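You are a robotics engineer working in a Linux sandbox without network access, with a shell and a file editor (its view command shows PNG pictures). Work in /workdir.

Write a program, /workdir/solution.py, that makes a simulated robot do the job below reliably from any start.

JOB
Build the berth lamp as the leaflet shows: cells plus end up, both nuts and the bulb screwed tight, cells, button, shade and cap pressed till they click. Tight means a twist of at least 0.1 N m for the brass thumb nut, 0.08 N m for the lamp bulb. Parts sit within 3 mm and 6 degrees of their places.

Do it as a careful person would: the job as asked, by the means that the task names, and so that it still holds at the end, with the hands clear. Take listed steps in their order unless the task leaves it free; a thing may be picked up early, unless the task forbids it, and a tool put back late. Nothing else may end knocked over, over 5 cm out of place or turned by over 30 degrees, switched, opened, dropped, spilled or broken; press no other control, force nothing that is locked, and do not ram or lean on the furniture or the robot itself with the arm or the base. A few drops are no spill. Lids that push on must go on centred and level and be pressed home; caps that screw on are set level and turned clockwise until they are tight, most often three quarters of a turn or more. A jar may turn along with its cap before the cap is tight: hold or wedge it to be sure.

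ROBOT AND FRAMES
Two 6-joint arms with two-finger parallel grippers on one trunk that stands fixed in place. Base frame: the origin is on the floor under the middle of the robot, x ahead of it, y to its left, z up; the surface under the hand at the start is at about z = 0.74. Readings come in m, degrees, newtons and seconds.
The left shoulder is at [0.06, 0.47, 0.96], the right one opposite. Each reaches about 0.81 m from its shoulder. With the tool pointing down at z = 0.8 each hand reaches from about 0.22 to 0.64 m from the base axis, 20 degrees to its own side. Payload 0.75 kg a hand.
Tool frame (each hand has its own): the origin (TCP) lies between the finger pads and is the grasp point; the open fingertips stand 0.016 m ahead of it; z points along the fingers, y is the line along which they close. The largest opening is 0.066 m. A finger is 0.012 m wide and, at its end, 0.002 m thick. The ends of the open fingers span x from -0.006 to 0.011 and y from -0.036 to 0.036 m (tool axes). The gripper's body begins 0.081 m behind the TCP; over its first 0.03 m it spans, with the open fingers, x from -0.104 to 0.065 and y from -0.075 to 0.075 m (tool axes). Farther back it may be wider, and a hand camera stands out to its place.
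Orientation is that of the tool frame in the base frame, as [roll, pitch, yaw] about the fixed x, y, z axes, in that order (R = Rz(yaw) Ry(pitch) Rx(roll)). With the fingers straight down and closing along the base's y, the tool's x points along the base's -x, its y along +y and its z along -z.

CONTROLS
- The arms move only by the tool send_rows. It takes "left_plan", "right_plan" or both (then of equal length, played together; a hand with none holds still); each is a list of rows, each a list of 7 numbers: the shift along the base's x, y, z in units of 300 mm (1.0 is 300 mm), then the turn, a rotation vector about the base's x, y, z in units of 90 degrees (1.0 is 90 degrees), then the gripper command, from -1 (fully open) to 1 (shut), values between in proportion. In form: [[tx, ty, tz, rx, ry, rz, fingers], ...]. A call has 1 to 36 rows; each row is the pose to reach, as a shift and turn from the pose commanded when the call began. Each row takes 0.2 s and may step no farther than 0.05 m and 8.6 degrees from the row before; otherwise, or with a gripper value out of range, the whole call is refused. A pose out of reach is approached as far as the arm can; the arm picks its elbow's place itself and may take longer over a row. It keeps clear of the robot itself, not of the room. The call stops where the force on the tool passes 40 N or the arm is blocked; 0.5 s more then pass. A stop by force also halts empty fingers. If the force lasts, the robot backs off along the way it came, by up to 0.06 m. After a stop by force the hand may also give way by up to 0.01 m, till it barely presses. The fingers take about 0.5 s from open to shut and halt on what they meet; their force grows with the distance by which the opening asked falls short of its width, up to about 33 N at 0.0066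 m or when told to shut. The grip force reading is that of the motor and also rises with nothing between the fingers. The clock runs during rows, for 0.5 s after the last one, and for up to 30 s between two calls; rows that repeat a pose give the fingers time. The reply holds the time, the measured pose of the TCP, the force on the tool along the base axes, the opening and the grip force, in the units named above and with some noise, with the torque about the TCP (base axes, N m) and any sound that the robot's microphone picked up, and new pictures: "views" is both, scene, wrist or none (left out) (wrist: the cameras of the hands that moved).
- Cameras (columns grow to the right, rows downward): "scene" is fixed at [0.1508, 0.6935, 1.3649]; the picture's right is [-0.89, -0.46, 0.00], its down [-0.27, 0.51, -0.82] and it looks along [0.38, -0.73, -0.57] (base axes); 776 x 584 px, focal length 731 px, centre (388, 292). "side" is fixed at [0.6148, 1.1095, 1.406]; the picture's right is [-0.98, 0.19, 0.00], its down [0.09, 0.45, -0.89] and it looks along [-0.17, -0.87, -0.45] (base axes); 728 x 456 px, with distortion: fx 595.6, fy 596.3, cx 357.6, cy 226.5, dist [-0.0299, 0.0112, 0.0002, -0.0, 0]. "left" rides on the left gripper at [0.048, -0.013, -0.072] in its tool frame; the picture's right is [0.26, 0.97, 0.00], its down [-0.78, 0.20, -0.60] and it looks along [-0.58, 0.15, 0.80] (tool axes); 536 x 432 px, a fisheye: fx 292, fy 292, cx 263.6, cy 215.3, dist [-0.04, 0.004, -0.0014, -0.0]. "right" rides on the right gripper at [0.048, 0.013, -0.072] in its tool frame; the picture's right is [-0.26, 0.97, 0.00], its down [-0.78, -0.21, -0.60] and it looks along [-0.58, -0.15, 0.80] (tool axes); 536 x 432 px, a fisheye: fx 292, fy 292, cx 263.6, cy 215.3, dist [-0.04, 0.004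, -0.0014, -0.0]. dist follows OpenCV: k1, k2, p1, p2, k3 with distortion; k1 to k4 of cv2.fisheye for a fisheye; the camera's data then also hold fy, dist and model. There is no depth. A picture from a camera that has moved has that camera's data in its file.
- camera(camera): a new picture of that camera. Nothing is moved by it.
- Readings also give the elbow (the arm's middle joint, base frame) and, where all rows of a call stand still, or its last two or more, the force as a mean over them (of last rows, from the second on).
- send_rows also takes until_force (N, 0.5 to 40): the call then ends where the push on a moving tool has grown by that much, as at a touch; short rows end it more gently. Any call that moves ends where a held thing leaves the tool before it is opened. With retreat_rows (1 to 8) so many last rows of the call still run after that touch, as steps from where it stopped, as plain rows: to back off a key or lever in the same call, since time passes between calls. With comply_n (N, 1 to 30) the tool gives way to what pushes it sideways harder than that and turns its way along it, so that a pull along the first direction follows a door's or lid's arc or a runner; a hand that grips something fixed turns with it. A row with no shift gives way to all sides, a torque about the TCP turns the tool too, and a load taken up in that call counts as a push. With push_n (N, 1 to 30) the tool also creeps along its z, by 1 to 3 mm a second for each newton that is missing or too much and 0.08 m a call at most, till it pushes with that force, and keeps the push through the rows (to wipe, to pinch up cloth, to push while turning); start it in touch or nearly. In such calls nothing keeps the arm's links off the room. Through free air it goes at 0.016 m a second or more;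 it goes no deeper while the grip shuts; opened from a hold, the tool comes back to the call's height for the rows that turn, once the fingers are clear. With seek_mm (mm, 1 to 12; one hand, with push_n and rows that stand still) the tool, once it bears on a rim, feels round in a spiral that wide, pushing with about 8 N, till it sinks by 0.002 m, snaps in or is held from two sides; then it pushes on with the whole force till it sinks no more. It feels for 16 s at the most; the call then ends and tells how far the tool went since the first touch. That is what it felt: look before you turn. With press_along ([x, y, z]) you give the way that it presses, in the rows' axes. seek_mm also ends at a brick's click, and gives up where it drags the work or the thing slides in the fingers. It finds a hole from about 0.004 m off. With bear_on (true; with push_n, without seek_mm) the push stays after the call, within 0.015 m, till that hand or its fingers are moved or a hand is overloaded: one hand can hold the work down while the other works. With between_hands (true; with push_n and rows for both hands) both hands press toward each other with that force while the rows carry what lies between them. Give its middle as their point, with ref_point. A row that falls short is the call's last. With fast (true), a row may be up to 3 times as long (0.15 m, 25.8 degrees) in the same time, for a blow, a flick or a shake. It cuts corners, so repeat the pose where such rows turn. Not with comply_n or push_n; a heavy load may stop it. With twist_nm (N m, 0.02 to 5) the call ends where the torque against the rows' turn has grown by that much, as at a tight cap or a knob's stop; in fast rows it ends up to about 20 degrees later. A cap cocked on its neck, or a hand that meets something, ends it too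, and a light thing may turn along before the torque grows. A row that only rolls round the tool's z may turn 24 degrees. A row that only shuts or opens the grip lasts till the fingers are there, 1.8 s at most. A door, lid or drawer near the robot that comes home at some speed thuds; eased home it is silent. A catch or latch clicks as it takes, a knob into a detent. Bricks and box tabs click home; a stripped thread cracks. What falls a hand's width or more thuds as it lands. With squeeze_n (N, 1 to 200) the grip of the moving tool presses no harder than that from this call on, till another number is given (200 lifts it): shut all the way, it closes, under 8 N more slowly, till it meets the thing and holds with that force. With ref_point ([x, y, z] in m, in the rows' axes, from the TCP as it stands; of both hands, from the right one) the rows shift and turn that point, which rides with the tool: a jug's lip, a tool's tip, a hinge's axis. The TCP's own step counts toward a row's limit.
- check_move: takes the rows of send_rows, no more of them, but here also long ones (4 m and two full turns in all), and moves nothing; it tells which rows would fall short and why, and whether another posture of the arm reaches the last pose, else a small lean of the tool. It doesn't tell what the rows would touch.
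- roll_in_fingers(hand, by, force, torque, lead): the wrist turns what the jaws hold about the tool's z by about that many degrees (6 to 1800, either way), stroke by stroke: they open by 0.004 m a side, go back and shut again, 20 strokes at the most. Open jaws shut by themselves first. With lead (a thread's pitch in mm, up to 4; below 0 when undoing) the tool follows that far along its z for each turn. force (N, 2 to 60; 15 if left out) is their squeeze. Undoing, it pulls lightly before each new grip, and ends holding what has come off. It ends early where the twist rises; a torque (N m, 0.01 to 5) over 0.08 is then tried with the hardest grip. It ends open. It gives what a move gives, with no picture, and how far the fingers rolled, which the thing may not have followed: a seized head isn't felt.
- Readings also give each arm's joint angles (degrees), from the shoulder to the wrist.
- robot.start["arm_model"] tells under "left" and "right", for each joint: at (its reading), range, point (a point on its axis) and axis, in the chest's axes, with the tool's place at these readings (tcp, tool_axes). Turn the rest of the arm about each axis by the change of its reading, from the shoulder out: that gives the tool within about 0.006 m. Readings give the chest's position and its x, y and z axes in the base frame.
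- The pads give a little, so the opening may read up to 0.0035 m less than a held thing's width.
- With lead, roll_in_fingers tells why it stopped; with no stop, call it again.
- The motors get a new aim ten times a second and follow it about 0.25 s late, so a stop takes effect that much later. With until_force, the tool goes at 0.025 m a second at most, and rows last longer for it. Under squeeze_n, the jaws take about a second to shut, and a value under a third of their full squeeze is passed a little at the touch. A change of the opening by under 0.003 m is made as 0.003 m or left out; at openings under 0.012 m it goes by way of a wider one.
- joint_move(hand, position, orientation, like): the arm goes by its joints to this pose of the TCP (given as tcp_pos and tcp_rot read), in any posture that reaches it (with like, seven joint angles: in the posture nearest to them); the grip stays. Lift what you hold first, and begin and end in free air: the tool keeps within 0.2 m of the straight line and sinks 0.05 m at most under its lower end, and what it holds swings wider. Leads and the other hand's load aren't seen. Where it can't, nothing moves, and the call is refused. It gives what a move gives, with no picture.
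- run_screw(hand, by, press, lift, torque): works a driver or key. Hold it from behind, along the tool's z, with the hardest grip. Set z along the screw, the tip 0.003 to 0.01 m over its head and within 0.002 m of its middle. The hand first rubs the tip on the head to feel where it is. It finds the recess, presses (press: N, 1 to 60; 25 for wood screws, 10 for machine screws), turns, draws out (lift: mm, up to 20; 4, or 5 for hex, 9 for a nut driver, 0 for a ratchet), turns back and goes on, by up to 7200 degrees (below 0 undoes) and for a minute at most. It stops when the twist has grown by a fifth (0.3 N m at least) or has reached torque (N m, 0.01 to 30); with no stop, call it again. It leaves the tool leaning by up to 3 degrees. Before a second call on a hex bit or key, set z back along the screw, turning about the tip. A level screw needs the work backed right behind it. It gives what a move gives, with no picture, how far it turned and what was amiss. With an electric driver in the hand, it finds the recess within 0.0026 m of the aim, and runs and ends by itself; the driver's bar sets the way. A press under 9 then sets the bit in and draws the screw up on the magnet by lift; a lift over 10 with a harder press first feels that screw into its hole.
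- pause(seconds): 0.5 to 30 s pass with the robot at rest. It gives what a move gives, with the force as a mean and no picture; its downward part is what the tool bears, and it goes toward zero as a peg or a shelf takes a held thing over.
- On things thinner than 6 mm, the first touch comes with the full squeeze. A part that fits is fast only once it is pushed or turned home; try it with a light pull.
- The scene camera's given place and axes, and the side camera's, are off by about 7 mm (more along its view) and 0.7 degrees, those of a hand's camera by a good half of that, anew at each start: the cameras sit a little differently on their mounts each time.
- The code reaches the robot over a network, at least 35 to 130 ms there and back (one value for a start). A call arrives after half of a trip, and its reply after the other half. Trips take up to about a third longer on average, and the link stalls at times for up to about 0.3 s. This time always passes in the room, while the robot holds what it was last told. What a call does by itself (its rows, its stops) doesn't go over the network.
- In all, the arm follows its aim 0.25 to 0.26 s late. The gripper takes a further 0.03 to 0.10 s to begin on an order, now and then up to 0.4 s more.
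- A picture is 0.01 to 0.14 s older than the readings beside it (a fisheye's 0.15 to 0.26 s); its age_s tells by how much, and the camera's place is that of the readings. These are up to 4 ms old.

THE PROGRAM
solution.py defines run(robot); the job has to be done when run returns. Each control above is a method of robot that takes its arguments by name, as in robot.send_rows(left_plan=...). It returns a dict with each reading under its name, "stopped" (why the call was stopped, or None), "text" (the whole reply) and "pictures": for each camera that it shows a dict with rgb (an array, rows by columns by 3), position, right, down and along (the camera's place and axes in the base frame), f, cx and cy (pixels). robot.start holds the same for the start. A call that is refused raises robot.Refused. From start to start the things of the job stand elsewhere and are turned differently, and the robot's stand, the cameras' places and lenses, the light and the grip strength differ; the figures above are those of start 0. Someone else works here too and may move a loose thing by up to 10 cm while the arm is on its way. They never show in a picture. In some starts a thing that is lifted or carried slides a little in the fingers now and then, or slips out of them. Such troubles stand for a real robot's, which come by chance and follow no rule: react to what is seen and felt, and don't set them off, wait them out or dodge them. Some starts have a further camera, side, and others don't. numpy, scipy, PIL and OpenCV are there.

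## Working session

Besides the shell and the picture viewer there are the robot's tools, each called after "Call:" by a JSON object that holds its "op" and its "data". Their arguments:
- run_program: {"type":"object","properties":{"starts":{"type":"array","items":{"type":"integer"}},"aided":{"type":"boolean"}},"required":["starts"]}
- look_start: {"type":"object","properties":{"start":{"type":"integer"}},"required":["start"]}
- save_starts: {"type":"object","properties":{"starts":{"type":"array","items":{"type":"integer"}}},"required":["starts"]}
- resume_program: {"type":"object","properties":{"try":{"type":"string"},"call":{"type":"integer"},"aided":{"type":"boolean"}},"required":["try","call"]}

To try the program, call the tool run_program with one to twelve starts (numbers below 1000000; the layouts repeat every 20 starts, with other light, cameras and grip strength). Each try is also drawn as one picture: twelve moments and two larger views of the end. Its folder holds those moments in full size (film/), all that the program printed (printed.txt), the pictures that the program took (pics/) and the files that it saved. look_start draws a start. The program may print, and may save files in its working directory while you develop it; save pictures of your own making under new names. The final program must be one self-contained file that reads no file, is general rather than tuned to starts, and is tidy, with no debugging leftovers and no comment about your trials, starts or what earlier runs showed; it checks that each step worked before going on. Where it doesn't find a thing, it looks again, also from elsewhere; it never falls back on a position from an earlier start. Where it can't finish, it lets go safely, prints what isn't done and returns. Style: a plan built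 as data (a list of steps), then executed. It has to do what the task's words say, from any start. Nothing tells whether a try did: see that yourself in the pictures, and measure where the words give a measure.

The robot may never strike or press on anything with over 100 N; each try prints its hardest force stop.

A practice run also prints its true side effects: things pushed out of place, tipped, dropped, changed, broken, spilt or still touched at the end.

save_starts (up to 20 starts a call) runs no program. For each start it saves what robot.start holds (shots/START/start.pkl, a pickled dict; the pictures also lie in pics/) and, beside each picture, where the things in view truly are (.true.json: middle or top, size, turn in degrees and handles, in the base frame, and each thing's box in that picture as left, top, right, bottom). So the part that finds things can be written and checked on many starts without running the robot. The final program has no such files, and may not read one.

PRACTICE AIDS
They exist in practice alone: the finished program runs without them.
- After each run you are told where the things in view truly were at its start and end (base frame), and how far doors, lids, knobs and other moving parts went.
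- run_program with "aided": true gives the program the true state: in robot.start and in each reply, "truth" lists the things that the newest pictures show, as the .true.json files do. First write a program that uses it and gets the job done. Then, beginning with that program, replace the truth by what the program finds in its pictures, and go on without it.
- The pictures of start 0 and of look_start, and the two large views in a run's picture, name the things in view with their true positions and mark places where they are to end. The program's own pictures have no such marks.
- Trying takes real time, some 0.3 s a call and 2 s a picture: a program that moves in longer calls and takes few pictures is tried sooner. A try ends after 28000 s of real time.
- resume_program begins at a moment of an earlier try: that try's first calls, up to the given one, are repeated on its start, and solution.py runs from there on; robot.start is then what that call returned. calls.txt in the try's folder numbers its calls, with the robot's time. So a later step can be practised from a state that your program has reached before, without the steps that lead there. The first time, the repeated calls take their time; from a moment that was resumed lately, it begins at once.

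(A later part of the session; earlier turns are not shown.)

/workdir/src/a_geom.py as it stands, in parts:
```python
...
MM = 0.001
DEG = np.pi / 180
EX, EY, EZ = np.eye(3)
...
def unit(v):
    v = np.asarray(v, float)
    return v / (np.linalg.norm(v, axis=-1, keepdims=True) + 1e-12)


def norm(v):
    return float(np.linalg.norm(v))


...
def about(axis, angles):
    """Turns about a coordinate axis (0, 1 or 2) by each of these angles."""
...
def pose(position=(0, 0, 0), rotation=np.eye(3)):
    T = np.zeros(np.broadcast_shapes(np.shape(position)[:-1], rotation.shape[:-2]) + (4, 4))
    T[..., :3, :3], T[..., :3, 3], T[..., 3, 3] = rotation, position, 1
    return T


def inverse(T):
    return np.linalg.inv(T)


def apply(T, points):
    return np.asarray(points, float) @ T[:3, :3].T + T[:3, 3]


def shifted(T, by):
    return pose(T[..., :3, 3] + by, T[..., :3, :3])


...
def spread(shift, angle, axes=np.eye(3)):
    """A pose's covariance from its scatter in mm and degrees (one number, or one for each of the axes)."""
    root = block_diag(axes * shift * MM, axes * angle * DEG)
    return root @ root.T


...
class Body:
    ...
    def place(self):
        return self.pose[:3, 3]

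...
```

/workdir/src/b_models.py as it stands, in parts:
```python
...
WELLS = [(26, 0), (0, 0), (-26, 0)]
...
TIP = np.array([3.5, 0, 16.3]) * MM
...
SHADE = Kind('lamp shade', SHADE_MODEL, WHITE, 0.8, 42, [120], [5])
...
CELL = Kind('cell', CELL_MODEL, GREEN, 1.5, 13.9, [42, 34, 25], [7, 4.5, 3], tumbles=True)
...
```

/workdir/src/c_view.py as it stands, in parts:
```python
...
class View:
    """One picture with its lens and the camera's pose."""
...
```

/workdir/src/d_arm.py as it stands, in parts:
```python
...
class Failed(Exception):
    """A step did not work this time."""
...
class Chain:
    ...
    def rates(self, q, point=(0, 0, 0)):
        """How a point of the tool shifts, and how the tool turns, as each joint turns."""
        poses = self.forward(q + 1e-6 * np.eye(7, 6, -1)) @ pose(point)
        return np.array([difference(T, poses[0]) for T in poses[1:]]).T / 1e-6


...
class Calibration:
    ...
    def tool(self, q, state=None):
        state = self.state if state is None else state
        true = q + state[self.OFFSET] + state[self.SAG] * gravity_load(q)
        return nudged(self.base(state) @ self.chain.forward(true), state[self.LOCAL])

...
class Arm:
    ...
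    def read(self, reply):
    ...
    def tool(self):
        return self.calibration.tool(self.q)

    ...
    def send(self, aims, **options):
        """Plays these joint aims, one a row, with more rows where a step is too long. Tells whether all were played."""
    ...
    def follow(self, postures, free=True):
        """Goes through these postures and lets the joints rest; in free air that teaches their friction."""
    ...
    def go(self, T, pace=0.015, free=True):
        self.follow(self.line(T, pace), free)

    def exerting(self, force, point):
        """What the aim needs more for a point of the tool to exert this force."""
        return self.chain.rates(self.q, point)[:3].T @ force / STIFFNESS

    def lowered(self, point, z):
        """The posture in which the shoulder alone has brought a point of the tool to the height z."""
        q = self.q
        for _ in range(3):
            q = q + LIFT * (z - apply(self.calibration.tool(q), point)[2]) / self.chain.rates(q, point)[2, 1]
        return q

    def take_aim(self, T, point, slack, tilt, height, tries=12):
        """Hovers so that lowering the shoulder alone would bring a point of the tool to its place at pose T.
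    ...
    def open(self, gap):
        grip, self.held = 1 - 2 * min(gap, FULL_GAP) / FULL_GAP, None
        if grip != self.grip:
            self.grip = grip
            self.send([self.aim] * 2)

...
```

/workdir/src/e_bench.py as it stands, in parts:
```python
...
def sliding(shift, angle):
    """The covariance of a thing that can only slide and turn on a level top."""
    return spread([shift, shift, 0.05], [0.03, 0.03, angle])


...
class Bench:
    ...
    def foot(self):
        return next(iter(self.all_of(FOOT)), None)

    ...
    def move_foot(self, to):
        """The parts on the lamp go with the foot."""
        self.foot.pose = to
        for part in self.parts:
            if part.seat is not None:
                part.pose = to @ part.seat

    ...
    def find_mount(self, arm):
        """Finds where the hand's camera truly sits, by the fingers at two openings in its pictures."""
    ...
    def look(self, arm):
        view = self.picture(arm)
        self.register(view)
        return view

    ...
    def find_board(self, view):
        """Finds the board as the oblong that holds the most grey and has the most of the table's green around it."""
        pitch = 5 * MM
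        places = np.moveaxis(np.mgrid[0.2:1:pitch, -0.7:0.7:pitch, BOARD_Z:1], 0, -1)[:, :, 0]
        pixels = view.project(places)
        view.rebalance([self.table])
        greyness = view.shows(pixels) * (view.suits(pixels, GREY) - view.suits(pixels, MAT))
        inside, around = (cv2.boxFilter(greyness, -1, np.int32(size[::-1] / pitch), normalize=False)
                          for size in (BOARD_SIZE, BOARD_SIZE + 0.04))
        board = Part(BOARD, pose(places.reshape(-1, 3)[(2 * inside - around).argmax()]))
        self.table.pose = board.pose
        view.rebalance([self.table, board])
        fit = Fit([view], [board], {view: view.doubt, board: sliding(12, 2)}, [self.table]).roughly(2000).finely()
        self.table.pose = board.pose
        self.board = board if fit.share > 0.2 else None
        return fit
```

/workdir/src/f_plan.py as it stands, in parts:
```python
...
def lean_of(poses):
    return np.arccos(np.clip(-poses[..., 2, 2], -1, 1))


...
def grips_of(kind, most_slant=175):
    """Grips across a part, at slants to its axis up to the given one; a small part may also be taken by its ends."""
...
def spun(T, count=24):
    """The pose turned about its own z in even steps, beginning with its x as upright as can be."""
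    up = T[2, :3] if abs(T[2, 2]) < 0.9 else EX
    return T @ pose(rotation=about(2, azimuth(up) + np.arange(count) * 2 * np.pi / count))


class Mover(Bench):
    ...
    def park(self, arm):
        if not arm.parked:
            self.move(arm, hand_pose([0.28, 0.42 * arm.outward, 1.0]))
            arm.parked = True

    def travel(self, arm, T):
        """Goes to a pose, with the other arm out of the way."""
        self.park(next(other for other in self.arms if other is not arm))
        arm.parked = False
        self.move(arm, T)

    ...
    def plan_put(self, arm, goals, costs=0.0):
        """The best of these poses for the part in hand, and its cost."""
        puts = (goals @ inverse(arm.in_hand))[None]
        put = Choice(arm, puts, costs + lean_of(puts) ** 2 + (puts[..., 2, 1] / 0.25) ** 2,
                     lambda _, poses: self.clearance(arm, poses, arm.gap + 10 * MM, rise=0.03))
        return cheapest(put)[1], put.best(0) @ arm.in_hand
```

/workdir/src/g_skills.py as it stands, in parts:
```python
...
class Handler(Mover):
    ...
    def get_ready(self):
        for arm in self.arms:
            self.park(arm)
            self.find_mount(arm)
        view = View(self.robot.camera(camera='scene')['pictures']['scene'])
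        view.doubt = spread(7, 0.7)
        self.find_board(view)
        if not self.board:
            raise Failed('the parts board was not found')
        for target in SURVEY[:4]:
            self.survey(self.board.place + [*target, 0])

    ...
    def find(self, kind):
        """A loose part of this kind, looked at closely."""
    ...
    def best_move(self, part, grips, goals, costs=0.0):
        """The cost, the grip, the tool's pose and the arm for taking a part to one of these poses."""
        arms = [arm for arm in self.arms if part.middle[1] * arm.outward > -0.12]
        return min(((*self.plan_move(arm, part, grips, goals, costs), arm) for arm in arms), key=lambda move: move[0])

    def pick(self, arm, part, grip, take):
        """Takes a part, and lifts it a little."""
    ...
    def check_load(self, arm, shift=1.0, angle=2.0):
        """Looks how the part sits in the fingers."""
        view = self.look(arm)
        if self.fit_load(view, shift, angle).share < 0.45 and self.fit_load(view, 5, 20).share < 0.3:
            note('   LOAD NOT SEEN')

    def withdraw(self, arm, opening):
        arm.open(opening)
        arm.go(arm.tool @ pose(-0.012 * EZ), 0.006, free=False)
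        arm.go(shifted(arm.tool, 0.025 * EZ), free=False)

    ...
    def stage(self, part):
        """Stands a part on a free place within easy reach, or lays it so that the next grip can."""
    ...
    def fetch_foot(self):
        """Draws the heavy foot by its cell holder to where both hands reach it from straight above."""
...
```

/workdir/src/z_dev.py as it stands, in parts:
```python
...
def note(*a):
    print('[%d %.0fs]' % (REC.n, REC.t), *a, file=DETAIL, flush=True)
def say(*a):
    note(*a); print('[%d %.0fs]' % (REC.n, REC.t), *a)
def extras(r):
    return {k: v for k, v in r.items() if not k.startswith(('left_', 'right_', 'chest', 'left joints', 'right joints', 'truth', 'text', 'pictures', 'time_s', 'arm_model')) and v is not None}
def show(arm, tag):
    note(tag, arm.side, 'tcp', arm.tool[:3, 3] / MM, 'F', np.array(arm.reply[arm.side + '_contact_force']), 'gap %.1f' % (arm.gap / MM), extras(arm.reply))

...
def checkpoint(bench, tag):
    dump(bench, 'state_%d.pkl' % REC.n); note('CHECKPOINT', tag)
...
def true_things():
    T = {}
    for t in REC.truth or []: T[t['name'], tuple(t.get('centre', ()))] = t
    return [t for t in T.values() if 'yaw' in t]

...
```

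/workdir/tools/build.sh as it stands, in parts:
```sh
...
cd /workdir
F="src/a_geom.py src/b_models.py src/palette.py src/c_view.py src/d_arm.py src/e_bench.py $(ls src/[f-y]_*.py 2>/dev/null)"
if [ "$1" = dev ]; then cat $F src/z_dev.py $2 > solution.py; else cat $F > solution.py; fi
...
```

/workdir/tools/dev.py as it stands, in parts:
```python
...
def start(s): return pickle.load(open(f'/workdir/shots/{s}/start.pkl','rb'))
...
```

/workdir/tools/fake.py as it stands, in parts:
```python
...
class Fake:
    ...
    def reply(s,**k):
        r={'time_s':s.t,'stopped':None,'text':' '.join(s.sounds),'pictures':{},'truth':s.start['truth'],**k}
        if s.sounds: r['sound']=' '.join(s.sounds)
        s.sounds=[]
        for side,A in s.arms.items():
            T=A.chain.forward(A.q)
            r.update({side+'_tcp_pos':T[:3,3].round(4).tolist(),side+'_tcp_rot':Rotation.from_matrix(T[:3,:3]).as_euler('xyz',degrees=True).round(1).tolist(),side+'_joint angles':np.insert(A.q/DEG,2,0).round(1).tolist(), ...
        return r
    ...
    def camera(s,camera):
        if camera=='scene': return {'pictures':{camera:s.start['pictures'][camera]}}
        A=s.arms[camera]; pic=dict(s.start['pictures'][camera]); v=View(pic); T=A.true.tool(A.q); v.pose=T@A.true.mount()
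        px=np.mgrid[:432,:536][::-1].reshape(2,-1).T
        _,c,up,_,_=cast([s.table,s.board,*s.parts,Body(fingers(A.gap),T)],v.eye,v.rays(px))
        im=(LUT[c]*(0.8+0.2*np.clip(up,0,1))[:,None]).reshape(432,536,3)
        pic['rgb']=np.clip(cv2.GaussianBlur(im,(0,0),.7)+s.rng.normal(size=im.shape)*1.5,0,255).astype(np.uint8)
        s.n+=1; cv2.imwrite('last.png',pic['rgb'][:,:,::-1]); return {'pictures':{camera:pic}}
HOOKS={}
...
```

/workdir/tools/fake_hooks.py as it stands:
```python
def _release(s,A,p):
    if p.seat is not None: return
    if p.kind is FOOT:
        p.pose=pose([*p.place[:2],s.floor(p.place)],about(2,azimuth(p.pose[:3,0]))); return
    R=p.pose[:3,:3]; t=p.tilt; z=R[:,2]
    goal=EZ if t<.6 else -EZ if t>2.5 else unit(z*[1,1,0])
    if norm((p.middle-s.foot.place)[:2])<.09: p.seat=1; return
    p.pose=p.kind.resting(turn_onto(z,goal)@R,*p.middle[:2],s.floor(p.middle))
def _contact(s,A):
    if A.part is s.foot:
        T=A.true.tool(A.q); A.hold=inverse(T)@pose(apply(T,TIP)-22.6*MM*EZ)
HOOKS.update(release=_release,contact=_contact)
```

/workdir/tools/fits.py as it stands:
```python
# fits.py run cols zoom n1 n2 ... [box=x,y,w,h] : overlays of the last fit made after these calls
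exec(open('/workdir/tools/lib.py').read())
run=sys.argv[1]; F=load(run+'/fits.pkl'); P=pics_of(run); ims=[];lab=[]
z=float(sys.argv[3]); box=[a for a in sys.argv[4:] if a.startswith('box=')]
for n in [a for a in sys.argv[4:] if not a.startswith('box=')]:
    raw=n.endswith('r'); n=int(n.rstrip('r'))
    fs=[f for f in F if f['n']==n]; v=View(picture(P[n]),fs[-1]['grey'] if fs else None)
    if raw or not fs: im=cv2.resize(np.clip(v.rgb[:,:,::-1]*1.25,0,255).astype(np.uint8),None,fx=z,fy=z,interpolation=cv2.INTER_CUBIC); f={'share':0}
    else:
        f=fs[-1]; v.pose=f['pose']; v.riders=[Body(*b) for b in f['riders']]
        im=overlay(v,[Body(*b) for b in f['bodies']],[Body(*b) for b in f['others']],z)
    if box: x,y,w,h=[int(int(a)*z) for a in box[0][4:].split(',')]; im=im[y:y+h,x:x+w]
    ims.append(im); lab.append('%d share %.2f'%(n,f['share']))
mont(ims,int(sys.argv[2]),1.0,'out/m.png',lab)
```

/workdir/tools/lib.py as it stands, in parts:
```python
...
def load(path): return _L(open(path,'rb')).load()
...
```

Call:
{"op": "run_program", "data": {"starts": [0,1,2,3], "aided": true}}

```text
start 0: the program ran to its end; ended at 16 s after 13 calls; force stops 0; side effects: none; picture: runs/011_start0/film.png
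truly, at the start (base frame, m): contact plate middle [0.593, 0.14, 0.76], turned -78.0 degrees; green cell middle [0.498, 0.324, 0.747], turned -95.0 degrees; green cell middle [0.473, 0.14, 0.78], turned -90.0 degrees; green cell middle [0.375, 0.057, 0.747], turned 47.0 degrees; brass thumb nut middle [0.436, 0.301, 0.749], turned 21.0 degrees; brass thumb nut middle [0.56, 0.246, 0.761], turned -124.0 degrees; lamp bulb middle [0.416, -0.329, 0.752], turned 140.0 degrees; dimmer button middle [0.415, -0.153, 0.748], turned 69.0 degrees; lamp shade middle [0.598, -0.17, 0.815], turned -90.0 degrees; shade cap middle [0.44, -0.256, 0.762], turned 103.0 degrees; lamp foot middle [0.533, -0.02, 0.789], turned -90.0 degrees; lamp parts board middle [0.553, -0.02, 0.753], turned -90.0 degrees
truly, at the end (base frame, m): contact plate middle [0.593, 0.14, 0.76], turned -78.0 degrees; green cell middle [0.498, 0.324, 0.747], turned -95.0 degrees; green cell middle [0.473, 0.14, 0.78], turned -90.0 degrees; green cell middle [0.375, 0.057, 0.747], turned 47.0 degrees; brass thumb nut middle [0.436, 0.301, 0.749], turned 21.0 degrees; brass thumb nut middle [0.56, 0.246, 0.761], turned -124.0 degrees; lamp bulb middle [0.416, -0.329, 0.752], turned 140.0 degrees; dimmer button middle [0.415, -0.153, 0.748], turned 69.0 degrees; lamp shade middle [0.598, -0.17, 0.815], turned -90.0 degrees; shade cap middle [0.44, -0.256, 0.762], turned 103.0 degrees; red tape gun middle [0.457, 0.719, 0.769], turned 10.0 degrees
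Traceback (most recent call last):
  File "solution.py", line 1847, in run
    (globals().get('experiment') or _run)(REC)
    ~~~~~~~~~~~~~~~~~~~~~~~~~~~~~~~~~~~~~^^^^^
  File "solution.py", line 1856, in experiment
    b = Handler(robot); b.get_ready()
                        ~~~~~~~~~~~^^
  File "solution.py", line 1548, in get_ready
    raise Failed('the parts board was not found')
<run_path>.Failed: the parts board was not found

start 1: the program ran to its end; ended at 349 s after 164 calls; force stops 0; side effects: none; picture: runs/011_start1/film.png
truly, at the start (base frame, m): contact plate middle [0.593, 0.19, 0.76], turned -78.0 degrees; green cell middle [0.526, 0.288, 0.759], turned -2.0 degrees; green cell middle [0.473, 0.19, 0.78], turned -90.0 degrees; green cell middle [0.411, 0.092, 0.747], turned -158.0 degrees; brass thumb nut middle [0.455, 0.366, 0.749], turned 154.0 degrees; brass thumb nut middle [0.659, 0.306, 0.761], turned -163.0 degrees; lamp bulb middle [0.45, -0.226, 0.764], turned 133.0 degrees; dimmer button middle [0.394, -0.165, 0.748], turned 81.0 degrees; lamp shade middle [0.598, -0.12, 0.815], turned -90.0 degrees; shade cap middle [0.463, -0.302, 0.75], turned 94.0 degrees; lamp foot middle [0.533, 0.03, 0.789], turned -90.0 degrees; lamp parts board middle [0.553, 0.03, 0.753], turned -90.0 degrees; red t-shirt middle [0.676, 0.487, 0.784], its own corners (two of the hem, then the upper outer ends) [[0.77, 0.496, 0.743], [0.666, 0.468, 0.742], [0.757, 0.616, 0.752], [0.745, 0.428, 0.741]], the middle of its top edge [0.566, 0.52, 0.745], 12% lying open
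truly, at the end (base frame, m): contact plate middle [0.593, 0.19, 0.76], turned -78.0 degrees; green cell middle [0.361, 0.324, 0.765], turned 67.0 degrees; green cell middle [0.473, 0.19, 0.78], turned -90.0 degrees; green cell middle [0.361, 0.217, 0.765], turned -109.0 degrees; brass thumb nut middle [0.54, 0.407, 0.749], turned -121.0 degrees; brass thumb nut middle [0.659, 0.307, 0.761], turned 99.0 degrees; lamp bulb middle [0.358, -0.254, 0.768], turned 129.0 degrees; dimmer button middle [0.279, -0.221, 0.75], turned -41.0 degrees; lamp shade middle [0.598, -0.12, 0.815], turned -90.0 degrees; shade cap middle [0.463, -0.302, 0.75], turned 94.0 degrees; lamp foot middle [0.317, 0.009, 0.777], turned -90.0 degrees; lamp parts board middle [0.553, 0.03, 0.753], turned -90.0 degrees
[24 57s] known [(' foot', [549, 32, 788], 0), ('plate', [595, 192, 761], 0), ('cell', [526, 290, 759], 90), ('cell', [413, 91, 747], 90), ('b nut', [455, 368, 749], 90), ('e cap', [465, -300, 750], 0), (' bulb', [452, -224, 764], 90), ('cell', [477, 193, 777], 0), ('utton', [396, -163, 748], 180), ('shade', [600, -119, 815], 0)]
[29 71s] stage cell [411.96  93.62 746.53] tilt 93 left cost 5.9 lean 38
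[76 160s] foot [333.49   9.68 740.  ] [(array([317.,   9., 777.]), -90.0, 0)]
[79 166s] stage cell [527.42 290.43 758.6 ] tilt 90 left cost 3.7 lean 35
[101 215s] staged True [361.1  325.68 765.11] 0 [(array([361., 324., 765.]), 67.0, 0), (array([473., 190., 780.]), -90.0, 0), (array([361., 217., 765.]), -109.0, 0)]
[104 224s] stage lamp bulb [ 451.17 -224.99  764.11] tilt 90 right cost 2.3 lean 40
[125 267s] staged True [ 360.52 -251.64  766.44] 0 [(array([ 358., -254.,  768.]), 129.0, 0)]
[128 276s] stage thumb nut [455.   367.85 748.53] tilt 90 left cost 4.5 lean 35
[139 296s] FAILED the thumb nut slipped out of the fingers
[143 308s] stage button [ 395.68 -163.98  748.07] tilt 180 right cost 9.5 lean 45
[164 349s] staged True [ 280.8  -219.34  749.58] 90 [(array([ 279., -221.,  750.]), -41.0, 90)]

start 2: the program ran to its end; ended at 252 s after 129 calls; force stops 0; side effects: none; picture: runs/011_start2/film.png
truly, at the start (base frame, m): contact plate middle [0.593, 0.19, 0.76], turned -78.0 degrees; green cell middle [0.48, 0.397, 0.747], turned -57.0 degrees; green cell middle [0.41, 0.185, 0.747], turned 3.0 degrees; green cell middle [0.396, 0.139, 0.747], turned -52.0 degrees; brass thumb nut middle [0.474, 0.296, 0.761], turned -70.0 degrees; brass thumb nut middle [0.571, 0.314, 0.761], turned -29.0 degrees; lamp bulb middle [0.545, -0.315, 0.752], turned -8.0 degrees; dimmer button middle [0.39, -0.205, 0.748], turned -180.0 degrees; lamp shade middle [0.598, -0.12, 0.815], turned -90.0 degrees; shade cap middle [0.434, -0.113, 0.762], turned 62.0 degrees; lamp foot middle [0.533, 0.03, 0.789], turned -90.0 degrees; lamp parts board middle [0.553, 0.03, 0.753], turned -90.0 degrees
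truly, at the end (base frame, m): contact plate middle [0.593, 0.19, 0.76], turned -78.0 degrees; green cell middle [0.349, 0.257, 0.765], turned 133.0 degrees; green cell middle [0.41, 0.185, 0.747], turned 3.0 degrees; green cell middle [0.396, 0.139, 0.747], turned -52.0 degrees; brass thumb nut middle [0.307, 0.191, 0.752], turned 80.0 degrees; brass thumb nut middle [0.571, 0.314, 0.761], turned -29.0 degrees; lamp bulb middle [0.309, -0.217, 0.768], turned -31.0 degrees; dimmer button middle [0.39, -0.205, 0.748], turned -180.0 degrees; lamp shade middle [0.598, -0.12, 0.815], turned -90.0 degrees; shade cap middle [0.434, -0.113, 0.762], turned 62.0 degrees; lamp foot middle [0.302, 0.014, 0.777], turned -90.0 degrees; lamp parts board middle [0.553, 0.03, 0.753], turned -90.0 degrees
[24 53s] known [(' foot', [562, 28, 788], 0), ('plate', [607, 188, 760], 1), ('cell', [492, 395, 747], 90), ('cell', [425, 182, 747], 90), ('b nut', [486, 294, 761], 90), ('b nut', [585, 313, 761], 90), ('e cap', [449, -116, 762], 0), ('utton', [405, -207, 748], 0), ('cell', [409, 137, 747], 90)]
[55 104s] foot [330.22  11.51 740.  ] [(array([302.,  14., 777.]), -90.0, 0)]
[58 110s] stage cell [492.48 395.46 746.66] tilt 90 left cost 4.3 lean 35
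[79 148s] staged True [360.9  254.21 765.1 ] 0 [(array([349., 257., 765.]), 133.0, 0), (array([410., 185., 747.]), 3.0, 90), (array([396., 139., 747.]), -52.0, 90)]
[82 159s] stage lamp bulb [ 559.58 -315.21  752.23] tilt 90 right cost 5.1 lean 40
[104 203s] staged True [ 324.58 -220.26  766.54] 0 [(array([ 309., -217.,  768.]), -31.0, 0)]
[107 213s] stage thumb nut [486.21 294.82 760.52] tilt 90 left cost 4.1 lean 40
[129 252s] staged True [319.55 187.43 751.98] 0 [(array([307., 191., 752.]), 80.0, 0), (array([571., 314., 761.]), -29.0, 90)]

start 3: the program ran to its end; ended at 245 s after 107 calls; force stops 0; side effects: none; picture: runs/011_start3/film.png
truly, at the start (base frame, m): contact plate middle [0.593, 0.14, 0.76], turned -78.0 degrees; green cell middle [0.489, 0.31, 0.747], turned 8.0 degrees; green cell middle [0.473, 0.14, 0.78], turned -90.0 degrees; green cell middle [0.4, 0.017, 0.747], turned -93.0 degrees; brass thumb nut middle [0.439, 0.267, 0.761], turned -37.0 degrees; brass thumb nut middle [0.617, 0.255, 0.761], turned 55.0 degrees; lamp bulb middle [0.574, -0.299, 0.764], turned -58.0 degrees; dimmer button middle [0.52, -0.374, 0.748], turned 57.0 degrees; lamp shade middle [0.635, -0.186, 0.815], turned 179.0 degrees; shade cap middle [0.465, -0.332, 0.759], turned 96.0 degrees; lamp foot middle [0.533, -0.02, 0.789], turned -90.0 degrees; lamp parts board middle [0.553, -0.02, 0.753], turned -90.0 degrees
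truly, at the end (base frame, m): contact plate middle [0.593, 0.14, 0.76], turned -78.0 degrees; green cell middle [0.354, 0.32, 0.765], turned 18.0 degrees; green cell middle [0.473, 0.14, 0.78], turned -90.0 degrees; green cell middle [0.352, 0.214, 0.765], turned -120.0 degrees; brass thumb nut middle [0.439, 0.267, 0.761], turned 2.0 degrees; brass thumb nut middle [0.547, 0.192, 0.761], turned 63.0 degrees; lamp bulb middle [0.573, -0.3, 0.765], turned -130.0 degrees; dimmer button middle [0.52, -0.374, 0.748], turned 57.0 degrees; lamp shade middle [0.635, -0.186, 0.815], turned 179.0 degrees; shade cap middle [0.464, -0.332, 0.759], turned 97.0 degrees; red t-shirt middle [0.676, 0.437, 0.784], its own corners (two of the hem, then the upper outer ends) [[0.77, 0.446, 0.743], [0.666, 0.418, 0.742], [0.757, 0.566, 0.752], [0.745, 0.378, 0.741]], the middle of its top edge [0.566, 0.47, 0.745], 12% lying open; lamp parts board middle [0.553, -0.02, 0.753], turned -90.0 degrees; lamp leaflet middle [0.808, -0.051, 0.873], turned -91.0 degrees; lamp foot middle [0.306, 0.002, 0.777], turned -91.0 degrees
[24 55s] known [(' foot', [558, -11, 788], 1), ('plate', [602, 149, 761], 0), (' bulb', [760, -263, 752], 90), ('cell', [496, 318, 747], 90), ('b nut', [626, 265, 761], 90), ('b nut', [447, 274, 761], 90), ('e cap', [478, -324, 759], 19), ('cell', [409, 24, 747], 90), ('cell', [484, 148, 777], 0)]
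[29 70s] stage cell [409.57  25.2  746.67] tilt 90 left cost 3.6 lean 35
[75 160s] foot [330.08   8.65 740.  ] [(array([306.,   2., 777.]), -91.0, 0)]
[79 172s] stage cell [495.24 318.03 746.64] tilt 90 left cost 4.3 lean 40
[100 216s] staged True [360.98 326.83 765.07] 0 [(array([354., 320., 765.]), 18.0, 0), (array([473., 140., 780.]), -90.0, 0), (array([352., 214., 765.]), -120.0, 0)]
```

View /workdir/runs/011_start1/film.png

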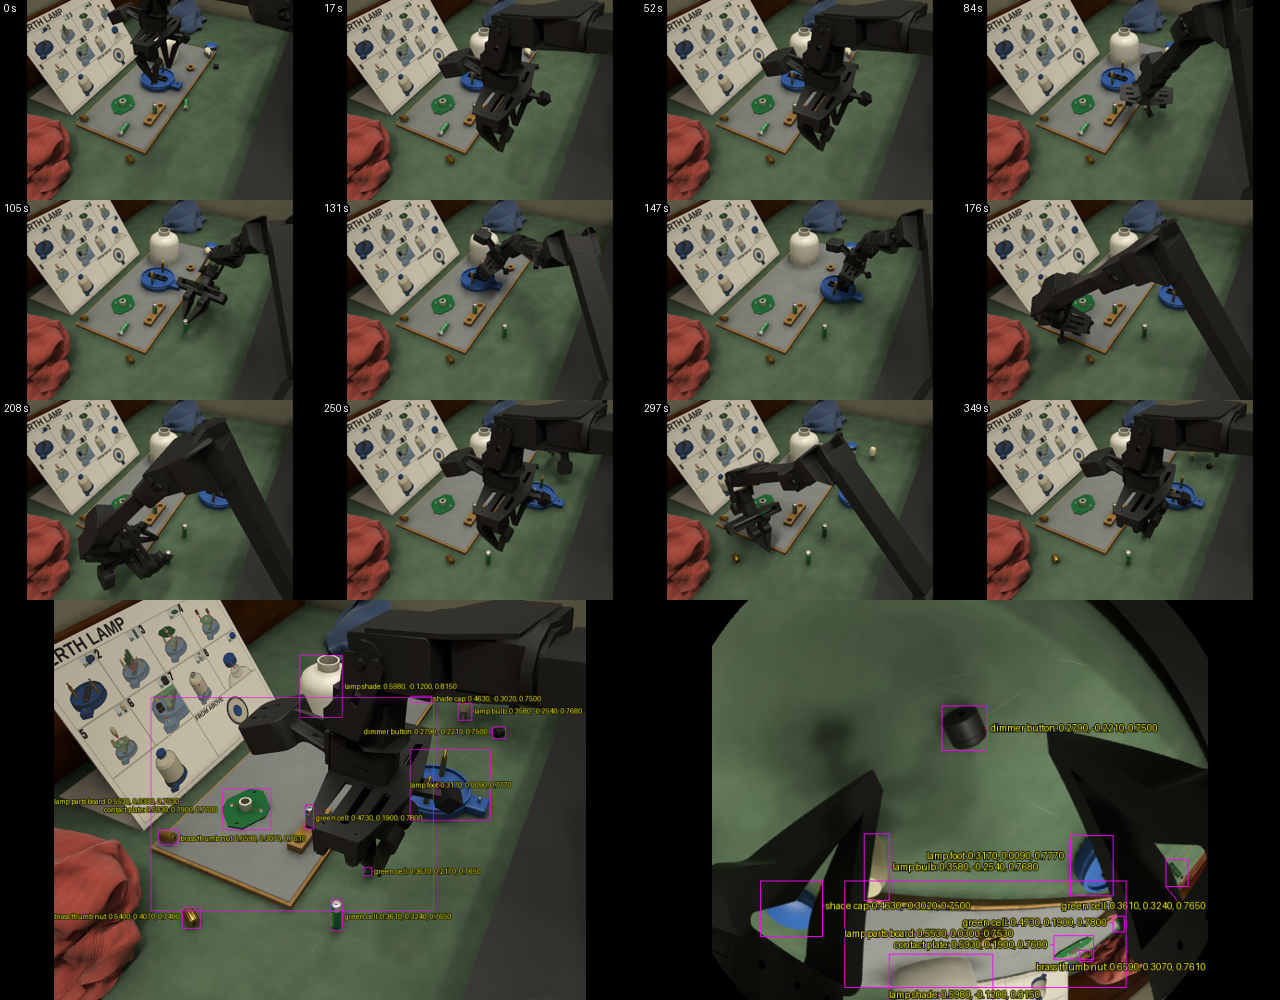

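```bash
cd /workdir && sed -n 1,200p runs/011_start1/detail.txt | cut -c1-170 | awk 'NR>=7 && NR<=44'; grep -A12 "stage thumb" runs/011_start1/detail.txt | cut -c1-200; grep -h "aim \|off\|down\|load" runs/011_start[23]/detail.txt | cut -c1-120; tail -qn1 runs/011_start*/detail.txt
```

```text
[27 68s]    look left share 0.55 [125. 324.] [239 576] corr [ 0.95  0.47  0.81 -0.04 -0.32 -0.03] foot [549.8   32.13 751.96] 0.3
[29 71s]    look left share 0.62 [174. 141.] [301 204] corr [1.4  0.94 0.55 0.3  0.06 0.01] foot [549.88  32.04 751.98] 0.2
[29 71s] stage cell [411.96  93.62 746.53] tilt 93 left cost 5.9 lean 38
[33 86s]    look left share 0.50 [133.  24.] [230  82] corr [-1.31 -0.06  0.08  0.09  0.06  0.01] foot [549.88  32.03 751.98] 0.2
[33 86s]    confirm True [-0.5   1.31 -0.42  3.23  1.35  2.1 ]
[37 92s]    aim True tries 2 [-0.7   0.68  0.    0.41  0.36  0.03]
[39 95s] shut on cell left tcp [402.09 114.42 761.29] F [ 1.2 -0.1  1.2] gap 12.6 {}
[39 95s]    off [-0.12 -0.11  0.63  0.24  0.21 -0.01]
[41 97s]    look left share 0.67 [121.   7.] [167  23] corr [-0.24  0.07  0.06  0.08  0.04  0.05] foot [549.89  32.03 751.98] 0.2
[41 97s]    load share 0.40 [51.] moved [-0.71  0.49 -0.05 -0.52 -0.06 -0.7 ]
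[41 97s]    load share 0.34 [43.] moved [-0.18  0.11  0.12 -0.08 -0.14 -0.12]
[43 105s]    look left share 0.24 [43.  0.] [178   0] corr [-0.77  0.13 -0.35  0.01  0.08  0.09] foot [549.89  32.03 751.98] 0.2
[43 105s]    load share 0.55 [72.] moved [-0.07 -0.22  0.1  -0.    0.01  0.1 ]
[45 109s]    aim True tries 1 [-0.11  0.14  0.    0.    0.1  -0.02]
[46 110s]    down 1.618437666441422 [ 1.27 -1.2   1.39 -0.33 -0.22 -0.05]
[53 126s]    look left share 0.46 [  0. 285.] [121 497] corr [ 0.76  0.18 -0.31  0.06 -0.1   0.04] foot [549.55  32.02 752.01] -0.0
[55 128s]    look left share 0.56 [ 13. 360.] [ 49 619] corr [ 0.   -0.05 -0.13 -0.1  -0.   -0.02] foot [549.49  32.07 752.02] 0.1
[57 131s]    aim True tries 0 [-0.24  0.15  0.    0.06  0.47  0.14]
[59 134s] shut on foot left tcp [540.48  32.28 789.67] F [ 2.4 -4.8  0.1] gap 20.5 {}
[60 135s] drag 3.8 left tcp [523.49  31.23 789.65] F [11.3 -8.5 -5.1] gap 20.5 {}
[61 137s] drag 4.2 left tcp [505.26  29.23 789.47] F [10.2 -7.7 -4.6] gap 20.7 {}
[62 139s] drag 4.5 left tcp [486.75  26.9  789.08] F [10.9 -8.6 -5.1] gap 20.7 {}
[63 140s] drag 4.3 left tcp [467.46  24.26 788.68] F [ 8.7 -7.8 -6. ] gap 20.7 {}
[64 142s] drag 4.1 left tcp [447.39  21.47 788.53] F [ 9.2 -9.1 -6.8] gap 20.7 {}
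[65 144s] drag 3.7 left tcp [426.91  19.02 788.31] F [ 9.2 -8.6 -4.9] gap 20.7 {}
[66 145s] drag 3.0 left tcp [405.33  16.44 786.34] F [ 8.2 -9.  -5.9] gap 20.7 {}
[67 147s] drag 3.9 left tcp [389.84  14.71 784.16] F [ 5.1 -0.8 -0.1] gap 20.9 {}
[68 149s] drag 4.2 left tcp [372.37  11.66 782.78] F [ 9.3 -7.2  0.4] gap 20.9 {}
[69 150s] drag 2.2 left tcp [345.54   6.8  779.19] F [ 4.5 -9.1  1.2] gap 20.9 {}
[70 152s] drag 2.0 left tcp [326.06   9.13 775.46] F [ 6.5 -9.9 -1.1] gap 20.7 {}
[76 160s]    look left share 0.53 [ 52. 206.] [ 70 417] corr [-0.19  0.04 -0.34  0.    0.07  0.  ] foot [333.49   9.68 740.  ] 0.1
[76 160s] foot [333.49   9.68 740.  ] [(array([317.,   9., 777.]), -90.0, 0)]
[76 160s] CHECKPOINT foot
[79 166s]    look left share 0.50 [138.   0.] [276   0] corr [ 0.08 -0.11 -0.48 -0.06  0.04 -0.12] foot [333.49   9.68 740.  ] 0.1
[79 166s] stage cell [527.42 290.43 758.6 ] tilt 90 left cost 3.7 lean 35
[82 176s]    look left share 0.41 [109.   0.] [264   0] corr [-0.01 -0.21  0.11  0.04  0.02  0.01] foot [333.49   9.68 740.  ] 0.1
[82 176s]    confirm True [-0.57 -0.64  0.02  0.35  0.02 -0.05]
[85 181s]    aim True tries 1 [ 0.21  0.57  0.    0.29 -0.08  0.19]
[128 276s] stage thumb nut [455.   367.85 748.53] tilt 90 left cost 4.5 lean 35
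[131 283s]    look left share 0.77 [70.  0.] [91  0] corr [ 0.04 -0.25  0.09 -0.01 -0.    0.02] foot [333.73  10.08 739.99] 0.1
[131 283s]    confirm True [-0.78 -0.28 -0.03  0.1   0.2   1.38]
[136 291s]    aim True tries 3 [-0.67 -0.15  0.   -0.2   0.12 -0.16]
[138 293s] shut on thumb nut left tcp [467.19 361.23 757.71] F [ 0.7 -0.3 -0.2] gap 16.7 {}
[138 293s]    off [ 0.31 -0.43  1.27 -0.28 -0.13 -0.13]
[139 296s] FAILED the thumb nut slipped out of the fingers
[139 296s] CHECKPOINT thumb nut
[143 308s]    look right share 0.70 [398.  20.] [566  34] corr [ 0.06 -0.21  0.32  0.01 -0.03 -0.  ] foot [333.7   10.11 739.99] 0.1
[143 308s] stage button [ 395.68 -163.98  748.07] tilt 180 right cost 9.5 lean 45
[146 316s]    look right share 0.44 [46. 80.] [ 68 221] corr [ 0.17 -0.09  0.34  0.05 -0.03  0.05] foot [333.8   10.25 739.96] 0.1
[146 316s]    confirm True [ 1.28 -0.42 -0.11 -0.49 -0.22 -0.03]
[149 320s]    aim True tries 1 [ 0.24  0.13 -0.    0.4   0.46 -0.2 ]
[35 75s]    aim True tries 1 [ 0.2   0.69  0.   -0.    0.1   0.46]
[64 121s]    aim True tries 1 [ 0.74  0.13  0.    0.27 -0.48 -0.58]
[66 123s]    off [ 0.64 -0.14 -0.46  0.26 -0.58 -0.58]
[68 126s]    load share 0.18 [14.] moved [ 0.  0.  0. -0.  0. -0.]
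[68 126s]    load share 0.24 [18.] moved [0. 0. 0. 0. 0. 0.]
[70 133s]    load share 0.65 [59.] moved [-0.1  -0.02 -0.05 -0.02  0.04 -0.01]
[72 136s]    aim True tries 1 [0.24 0.42 0.   0.25 0.06 0.04]
[73 138s]    down 1.8270269946342363 [ 1.23 -1.15  0.55  0.2  -0.26 -0.25]
[89 176s]    aim True tries 1 [-0.72  0.3  -0.   -0.14  0.04  0.36]
[91 178s]    off [-1.56 -0.19 -0.9  -0.19  0.49  0.04]
[93 180s]    load share 0.34 [43.] moved [ 1.4  -0.11  1.35  0.32  1.89  0.2 ]
[93 180s]    load share 0.36 [45.] moved [ 0.05 -0.04 -0.04  0.06  0.02  0.06]
[95 187s]    load share 0.73 [101.] moved [ 0.52  0.11 -0.3  -0.08  0.35 -0.13]
[97 191s]    aim True tries 1 [ 0.2  -0.61  0.    0.06 -0.28  0.  ]
[98 192s]    down 1.7869562887747013 [ 2.74  0.69  2.26  0.35 -0.81 -0.17]
[114 226s]    aim True tries 2 [ 0.48  0.39  0.    0.11 -0.21 -0.01]
[116 228s]    off [ 2.29  0.4   3.58  0.14 -0.8  -0.08]
[118 230s]    load share 0.58 [57.] moved [-0.5   0.56  0.84 -0.33 -2.29  0.4 ]
[120 238s]    load share 0.44 [59.] moved [ 0.35  0.12 -0.04 -0.04 -1.17  0.03]
[120 238s]    load share 0.48 [66.] moved [-0.25  0.03  0.15 -0.02 -1.72  0.03]
[122 242s]    aim True tries 1 [-0.44  0.71  0.    0.23  0.07  0.12]
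[123 243s]    down 2.5018800555608154 [-0.08  1.07 -1.28  0.27 -0.03 -0.05]
[35 87s]    aim True tries 1 [-0.17 -0.03  0.    0.01  0.14  0.17]
[37 89s]    off [-0.15 -0.28  0.74 -0.    0.07  0.01]
[39 92s]    load share 0.51 [45.] moved [-0.32 -0.11 -0.72  0.07 -0.49  0.11]
[41 99s]    load share 0.61 [57.] moved [-0.04  0.09 -0.18 -0.07 -0.22 -0.1 ]
[42 101s]    aim True tries 0 [-1.49  2.3   0.    0.94  0.38  0.11]
[43 102s]    down 1.762824244761297 [-1.03  1.27  0.09  0.7   0.24  0.13]
[55 129s]    aim True tries 1 [ 0.07  0.07  0.   -0.22  0.26 -0.09]
[85 188s]    aim True tries 1 [ 0.04 -0.03  0.   -0.01  0.1  -0.02]
[87 191s]    off [ 0.81 -0.13  1.66 -0.18 -0.09 -0.02]
[89 193s]    load share 0.67 [72.] moved [-0.32  0.07 -0.88 -0.16 -0.84 -0.2 ]
[91 200s]    load share 0.51 [56.] moved [ 0.15 -0.12  0.16 -0.01  0.17  0.02]
[93 203s]    aim True tries 1 [-0.35  1.38  0.    0.13  0.35 -0.32]
[94 204s]    down 1.7695266539339027 [ 1.81  1.54  0.87  0.11 -0.22 -0.33]
[13 16s] cpu 0.9570968719999999
[164 349s] cpu 29.483700623
[129 252s] cpu 17.403625619
[107 244s] cpu 20.658474716
```

```bash
cd /workdir && export OPENBLAS_NUM_THREADS=1 && cat > tools/txt.py <<'E'
import pickle,sys,re
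L={e['n']:e for e in pickle.load(open(sys.argv[1]+'/log.pkl','rb'))}
for n in sys.argv[2:]:
    e=L[int(n)]; a={k:(v if 'plan' not in k else len(v)) for k,v in e['args'].items()}
    t=[l for l in e.get('text','').split('\n') if not re.match(r'(left_|right_|chest|time_s)',l)]
    print(n,e['call'],a,'|',' / '.join(t)[:700], {k:v for k,v in e.items() if not re.match(r'(left_|right_|chest|time_s|text|call|args|n$)',k)})
E
python tools/txt.py runs/011_start1 138 139; python tools/fits.py runs/011_start2 3 2.2 68 70 93 95 118 120 box=160,130,220,200
```

```text
138 send_rows {'left_plan': 1, 'views': 'none', 'squeeze_n': 200} | left joints allow a turn about the tool's z of: [160.0, -180.0] {'stopped': None, "left joints allow a turn about the tool's z of": [160.0, -180.0]}
139 send_rows {'left_plan': 9, 'views': 'none'} | left joints allow a turn about the tool's z of: [160.0, -180.0] / stopped in row 8 (left hand): the held thing left the tool; the commanded pose is now the measured one {'stopped': 'stopped in row 8 (left hand): the held thing left the tool; the commanded pose is now the measured one', "left joints allow a turn about the tool's z of": [160.0, -180.0], 'stopped in row 8 (left hand)': 'the held thing left the tool; the commanded pose is now the measured one'}
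```

View /workdir/out/m.png

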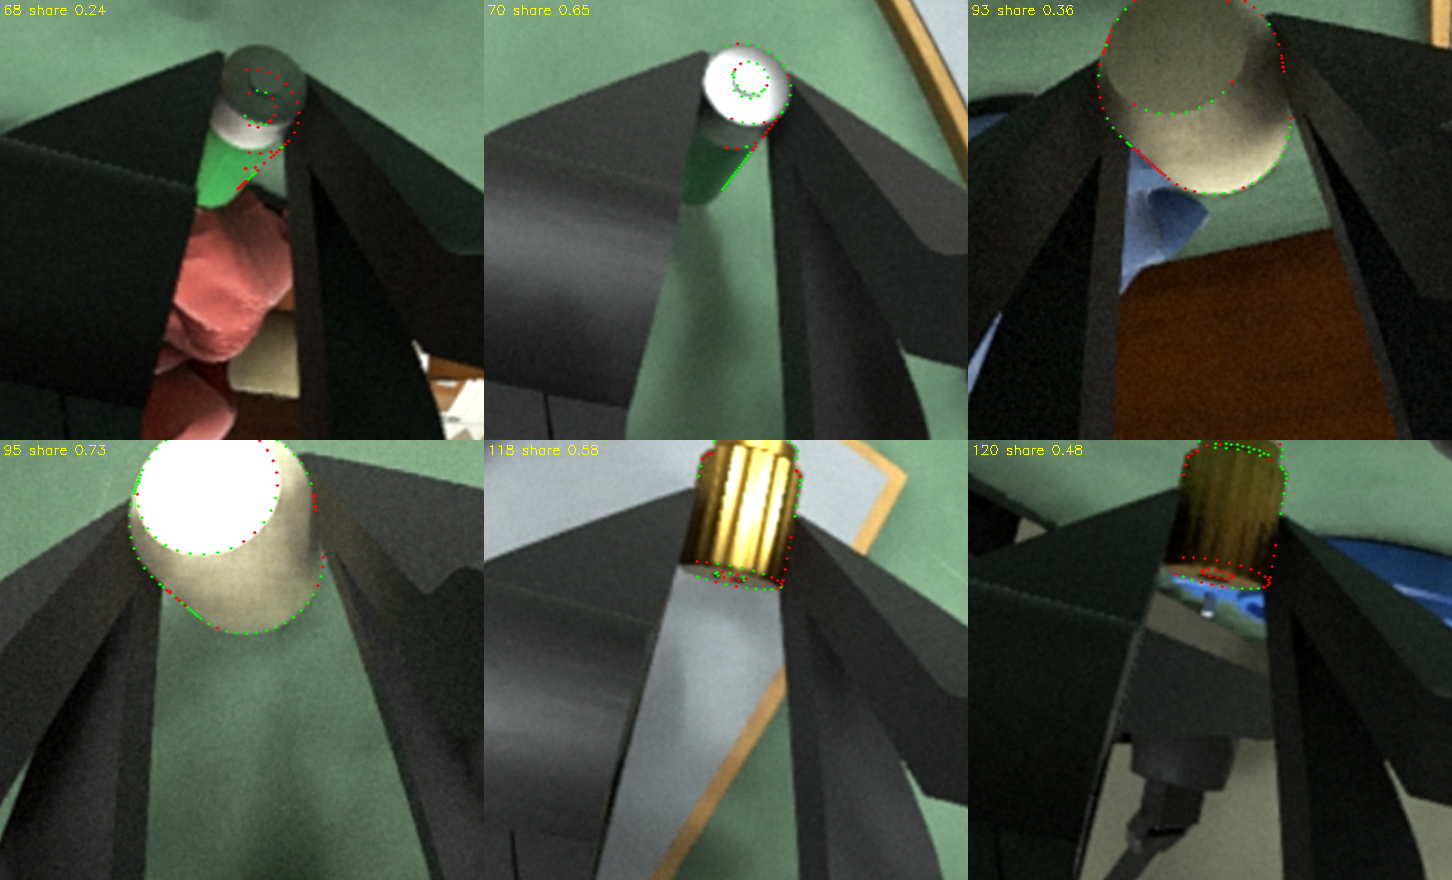

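```bash
cd /workdir && python - <<'E'
def sub(f,a,b,n=1):
    s=open(f).read(); assert a in s,(f,a); open(f,'w').write(s.replace(a,b,n))
sub('src/g_skills.py','''        for arm in self.arms:
            self.park(arm)
            self.find_mount(arm)
        view = View(self.robot.camera(camera='scene')['pictures']['scene'])
        view.doubt = spread(7, 0.7)
        self.find_board(view)
        if not self.board:
            raise Failed('the parts board was not found')
''','''        self.find_board(View(self.robot.start['pictures']['scene']))
        if not self.board:
            raise Failed('the parts board was not found')
        for arm in self.arms:
            self.park(arm)
            self.find_mount(arm)
''')
sub('src/e_bench.py','{view: view.doubt, board: sliding(12, 2)}','{view: spread(7, 0.7), board: sliding(12, 2)}')
sub('src/d_arm.py','''    def lowered(self''','''    def push(self, force, point):
        """Pushes with a point of the tool, gradually and without leaving the place."""
        way = np.linalg.solve(self.chain.rates(self.q, point), np.r_[unit(force), 0, 0, 0])
        aim = self.friction.aim(self.q, np.tanh(2 * way)) + self.exerting(force, point)
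        self.send([self.aim + (aim - self.aim) * min(k / 4, 1) for k in range(1, 7)])

    def relax(self):
        self.send([self.friction.aim(self.q)] * 2)

    def lowered(self''')
E
cat > src/h_main.py <<'E'


# ---------------------------------------------------------------- building the lamp

class Step:
    """A part's place on the foot (mm): the heights of its lower end where it enters and where it is home."""

    def __init__(self, name, kind, at, mouth, home, fasten=None, twist=0, slant=0):
        self.name, self.kind, self.at = name, kind, np.array([*at, 0]) * MM
        self.mouth, self.home, self.fasten, self.twist, self.slant = mouth * MM, home * MM, fasten, twist, slant


class Builder(Handler):
    """Puts the parts on the lamp."""

    def seats(self, step):
        T = self.foot.pose @ pose(step.at + step.home * EZ)
        return spun(T) if step.kind.is_round else T @ pose(rotation=about(2, np.array([0, np.pi])))

    def take(self, step):
        """Takes a part with a grip that suits its step, after standing it up or bringing it nearer if need be."""
        for _ in range(5):
            part = self.find(step.kind)
            if part.tilt < 0.5:
                cost, grip, take, arm = self.best_move(part, grips_of(step.kind, step.slant), self.seats(step))
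                say('take', step.name, arm.side, 'cost %.1f' % cost, 'lean %.0f' % (lean_of(take) / DEG))
                if cost < 10:
                    self.pick(arm, part, grip, take)
                    return arm
            self.stage(part)
        raise Failed(f'the {step.kind.name} could not be taken upright')

    def height(self, part):
        return apply(inverse(self.foot.pose), part.place)[2]

    def insert(self, arm, step):
        part = arm.held
        seat = inverse(self.foot.pose) @ self.plan_put(arm, self.seats(step))[1]
        tool_at = lambda z: self.foot.pose @ shifted(seat, (z - step.home) * EZ) @ inverse(arm.in_hand)
        self.travel(arm, tool_at(max(step.mouth, 0.12 if step.kind is SHADE else 0.06) + 0.012))
        self.check_load(arm)
        arm.go(tool_at(step.mouth + 5 * MM), 0.006)
        for attempt in range(5):
            for _ in range(2):
                self.check_load(arm)
                arm.take_aim(tool_at(step.mouth), arm.in_hand[:3, 3], 0.35, 0.8, 4 * MM)
            arm.follow([arm.lowered(arm.in_hand[:3, 3], self.foot.place[2] + step.mouth - 2 * MM)], free=False)
            for _ in range(10):
                before = self.height(part)
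                note('   sinking', apply(inverse(self.foot.pose), part.place) / MM - step.at / MM)
                arm.go(tool_at(before - 5 * MM), 0.002, free=False)
                if self.height(part) > before - 1.2 * MM:
                    break
            say('   sunk', step.name, apply(inverse(self.foot.pose), part.place) / MM - step.at / MM, extras(arm.reply))
            self.check_load(arm)
            if self.height(part) < step.mouth - 2.5 * MM:
                return
            arm.go(tool_at(step.mouth + 4 * MM), 0.003, free=False)
        raise Failed(f'the {step.name} did not go in')
E
cat > exp/e9.py <<'E'

def truth_of(name):
    T = true_things(); f = [t for t in T if t['name'] == 'lamp foot']
    if not f: return None
    o = np.array(f[0]['centre']) * 1000 + [15, 0, -37]
    return [((np.array(t['centre']) * 1000 - o).round().tolist(), t['tilt']) for t in T if name in t['name'] and norm(np.array(t['centre']) * 1000 - o) < 90]
def experiment(robot):
    b = Builder(robot); b.get_ready()
    for _ in range(3):
        try: b.fetch_foot(); break
        except Failed as e: say('FAILED', e)
    checkpoint(b, 'foot')
    for k, well in enumerate(WELLS):
        step = Step('cell %d' % k, CELL, well, 26.2, 8.6)
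        for _ in range(3):
            try: arm = b.take(step); checkpoint(b, 'taken'); b.insert(arm, step); break
            except Failed as e: say('FAILED', e)
        checkpoint(b, 'in'); part = arm.held; res = []
        for F in (6, 10, 14, 18, 22, 26, 30):
            arm.push(-F * EZ, arm.in_hand[:3, 3]); res.append('%d:%.1f' % (F, b.height(part) / MM)); show(arm, 'push %d' % F)
            if 'click' in arm.reply['text']: res.append('CLICK')
            if arm.reply['stopped']: res.append('STOP'); break
        arm.relax(); h = b.height(part); b.check_load(arm); say('pressed', *res, 'relaxed %.1f seen %.1f' % (h / MM, b.height(part) / MM))
        part.seat = pose(step.at + step.home * EZ); b.withdraw(arm, arm.gap + 9 * MM); b.move_foot(b.foot.pose); b.look(arm); say(truth_of('cell')); checkpoint(b, 'done')
E
cat >> tools/fake_hooks.py <<'E'
SEAT={'cell':8.6,'contact plate':58.8,'thumb nut':61.6,'lamp bulb':63,'button':17,'lamp shade':18,'shade cap':128}
def _contact(s,A):
    p=A.part
    if p is s.foot:
        T=A.true.tool(A.q); A.hold=inverse(T)@pose(apply(T,TIP)-22.6*MM*EZ)
    elif p is not None:
        for _ in range(3):
            T=A.true.tool(A.q); l=apply(inverse(s.foot.pose),(T@A.hold)[:3,3]); d=SEAT[p.kind.name]*MM-l[2]
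            if norm(l[:2])<.08 and d>0:
                A.q=A.q+np.linalg.solve(A.chain.rates(A.q),np.r_[0,0,d,0,0,0])
                if d>.012 and not getattr(p,'clicked',0): p.clicked=1; s.sounds.append('click')
HOOKS.update(contact=_contact)
E
python - <<'E'
s=open('/workdir/src/z_dev.py').read()
s=s.replace("if not k.startswith(('left_', 'right_', 'chest', 'left joints', 'right joints', 'truth', 'text', 'pictures', 'time_s', 'arm_model')) and v is not None}","if not k.startswith(('left_', 'right_', 'chest', 'left joints', 'right joints', 'truth', 'text', 'pictures', 'time_s', 'arm_model', 'stopped in')) and v is not None}")
open('/workdir/src/z_dev.py','w').write(s)
E
export OPENBLAS_NUM_THREADS=1; tools/build.sh dev exp/e9.py && python tools/fake.py 0
```

```text
[28 55s] stage cell [382.62  53.11 746.66] tilt 90 left cost 4.2 lean 30
[78 143s] take cell 0 left cost 0.0 lean 0
[100 172s]    sunk cell 0 [ 1.1  -1.37  8.57] {}
[110 185s] pressed 6:8.6 10:8.6 CLICK 14:8.7 18:8.7 22:8.7 26:8.6 30:8.6 relaxed 8.6 seen 8.7
[114 189s] []
[117 194s] take cell 1 left cost 0.0 lean 0
[139 225s]    sunk cell 1 [ 1.54 -2.23  8.49] {}
[149 237s] pressed 6:8.4 10:8.5 CLICK 14:8.4 18:8.5 22:8.4 26:8.4 30:8.4 relaxed 8.4 seen 8.6
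[153 241s] []
[156 248s] stage cell [505.36 320.34 746.62] tilt 90 left cost 3.5 lean 35
[178 290s] take cell 2 left cost 0.0 lean 0
[200 322s]    sunk cell 2 [ 0.99 -2.33  8.47] {}
[210 334s] pressed 6:8.5 10:8.5 14:8.5 CLICK 18:8.5 22:8.5 26:8.5 30:-18.9 relaxed -18.9 seen -18.9
[214 338s] []
fake time 338, pictures 47, real 31
```

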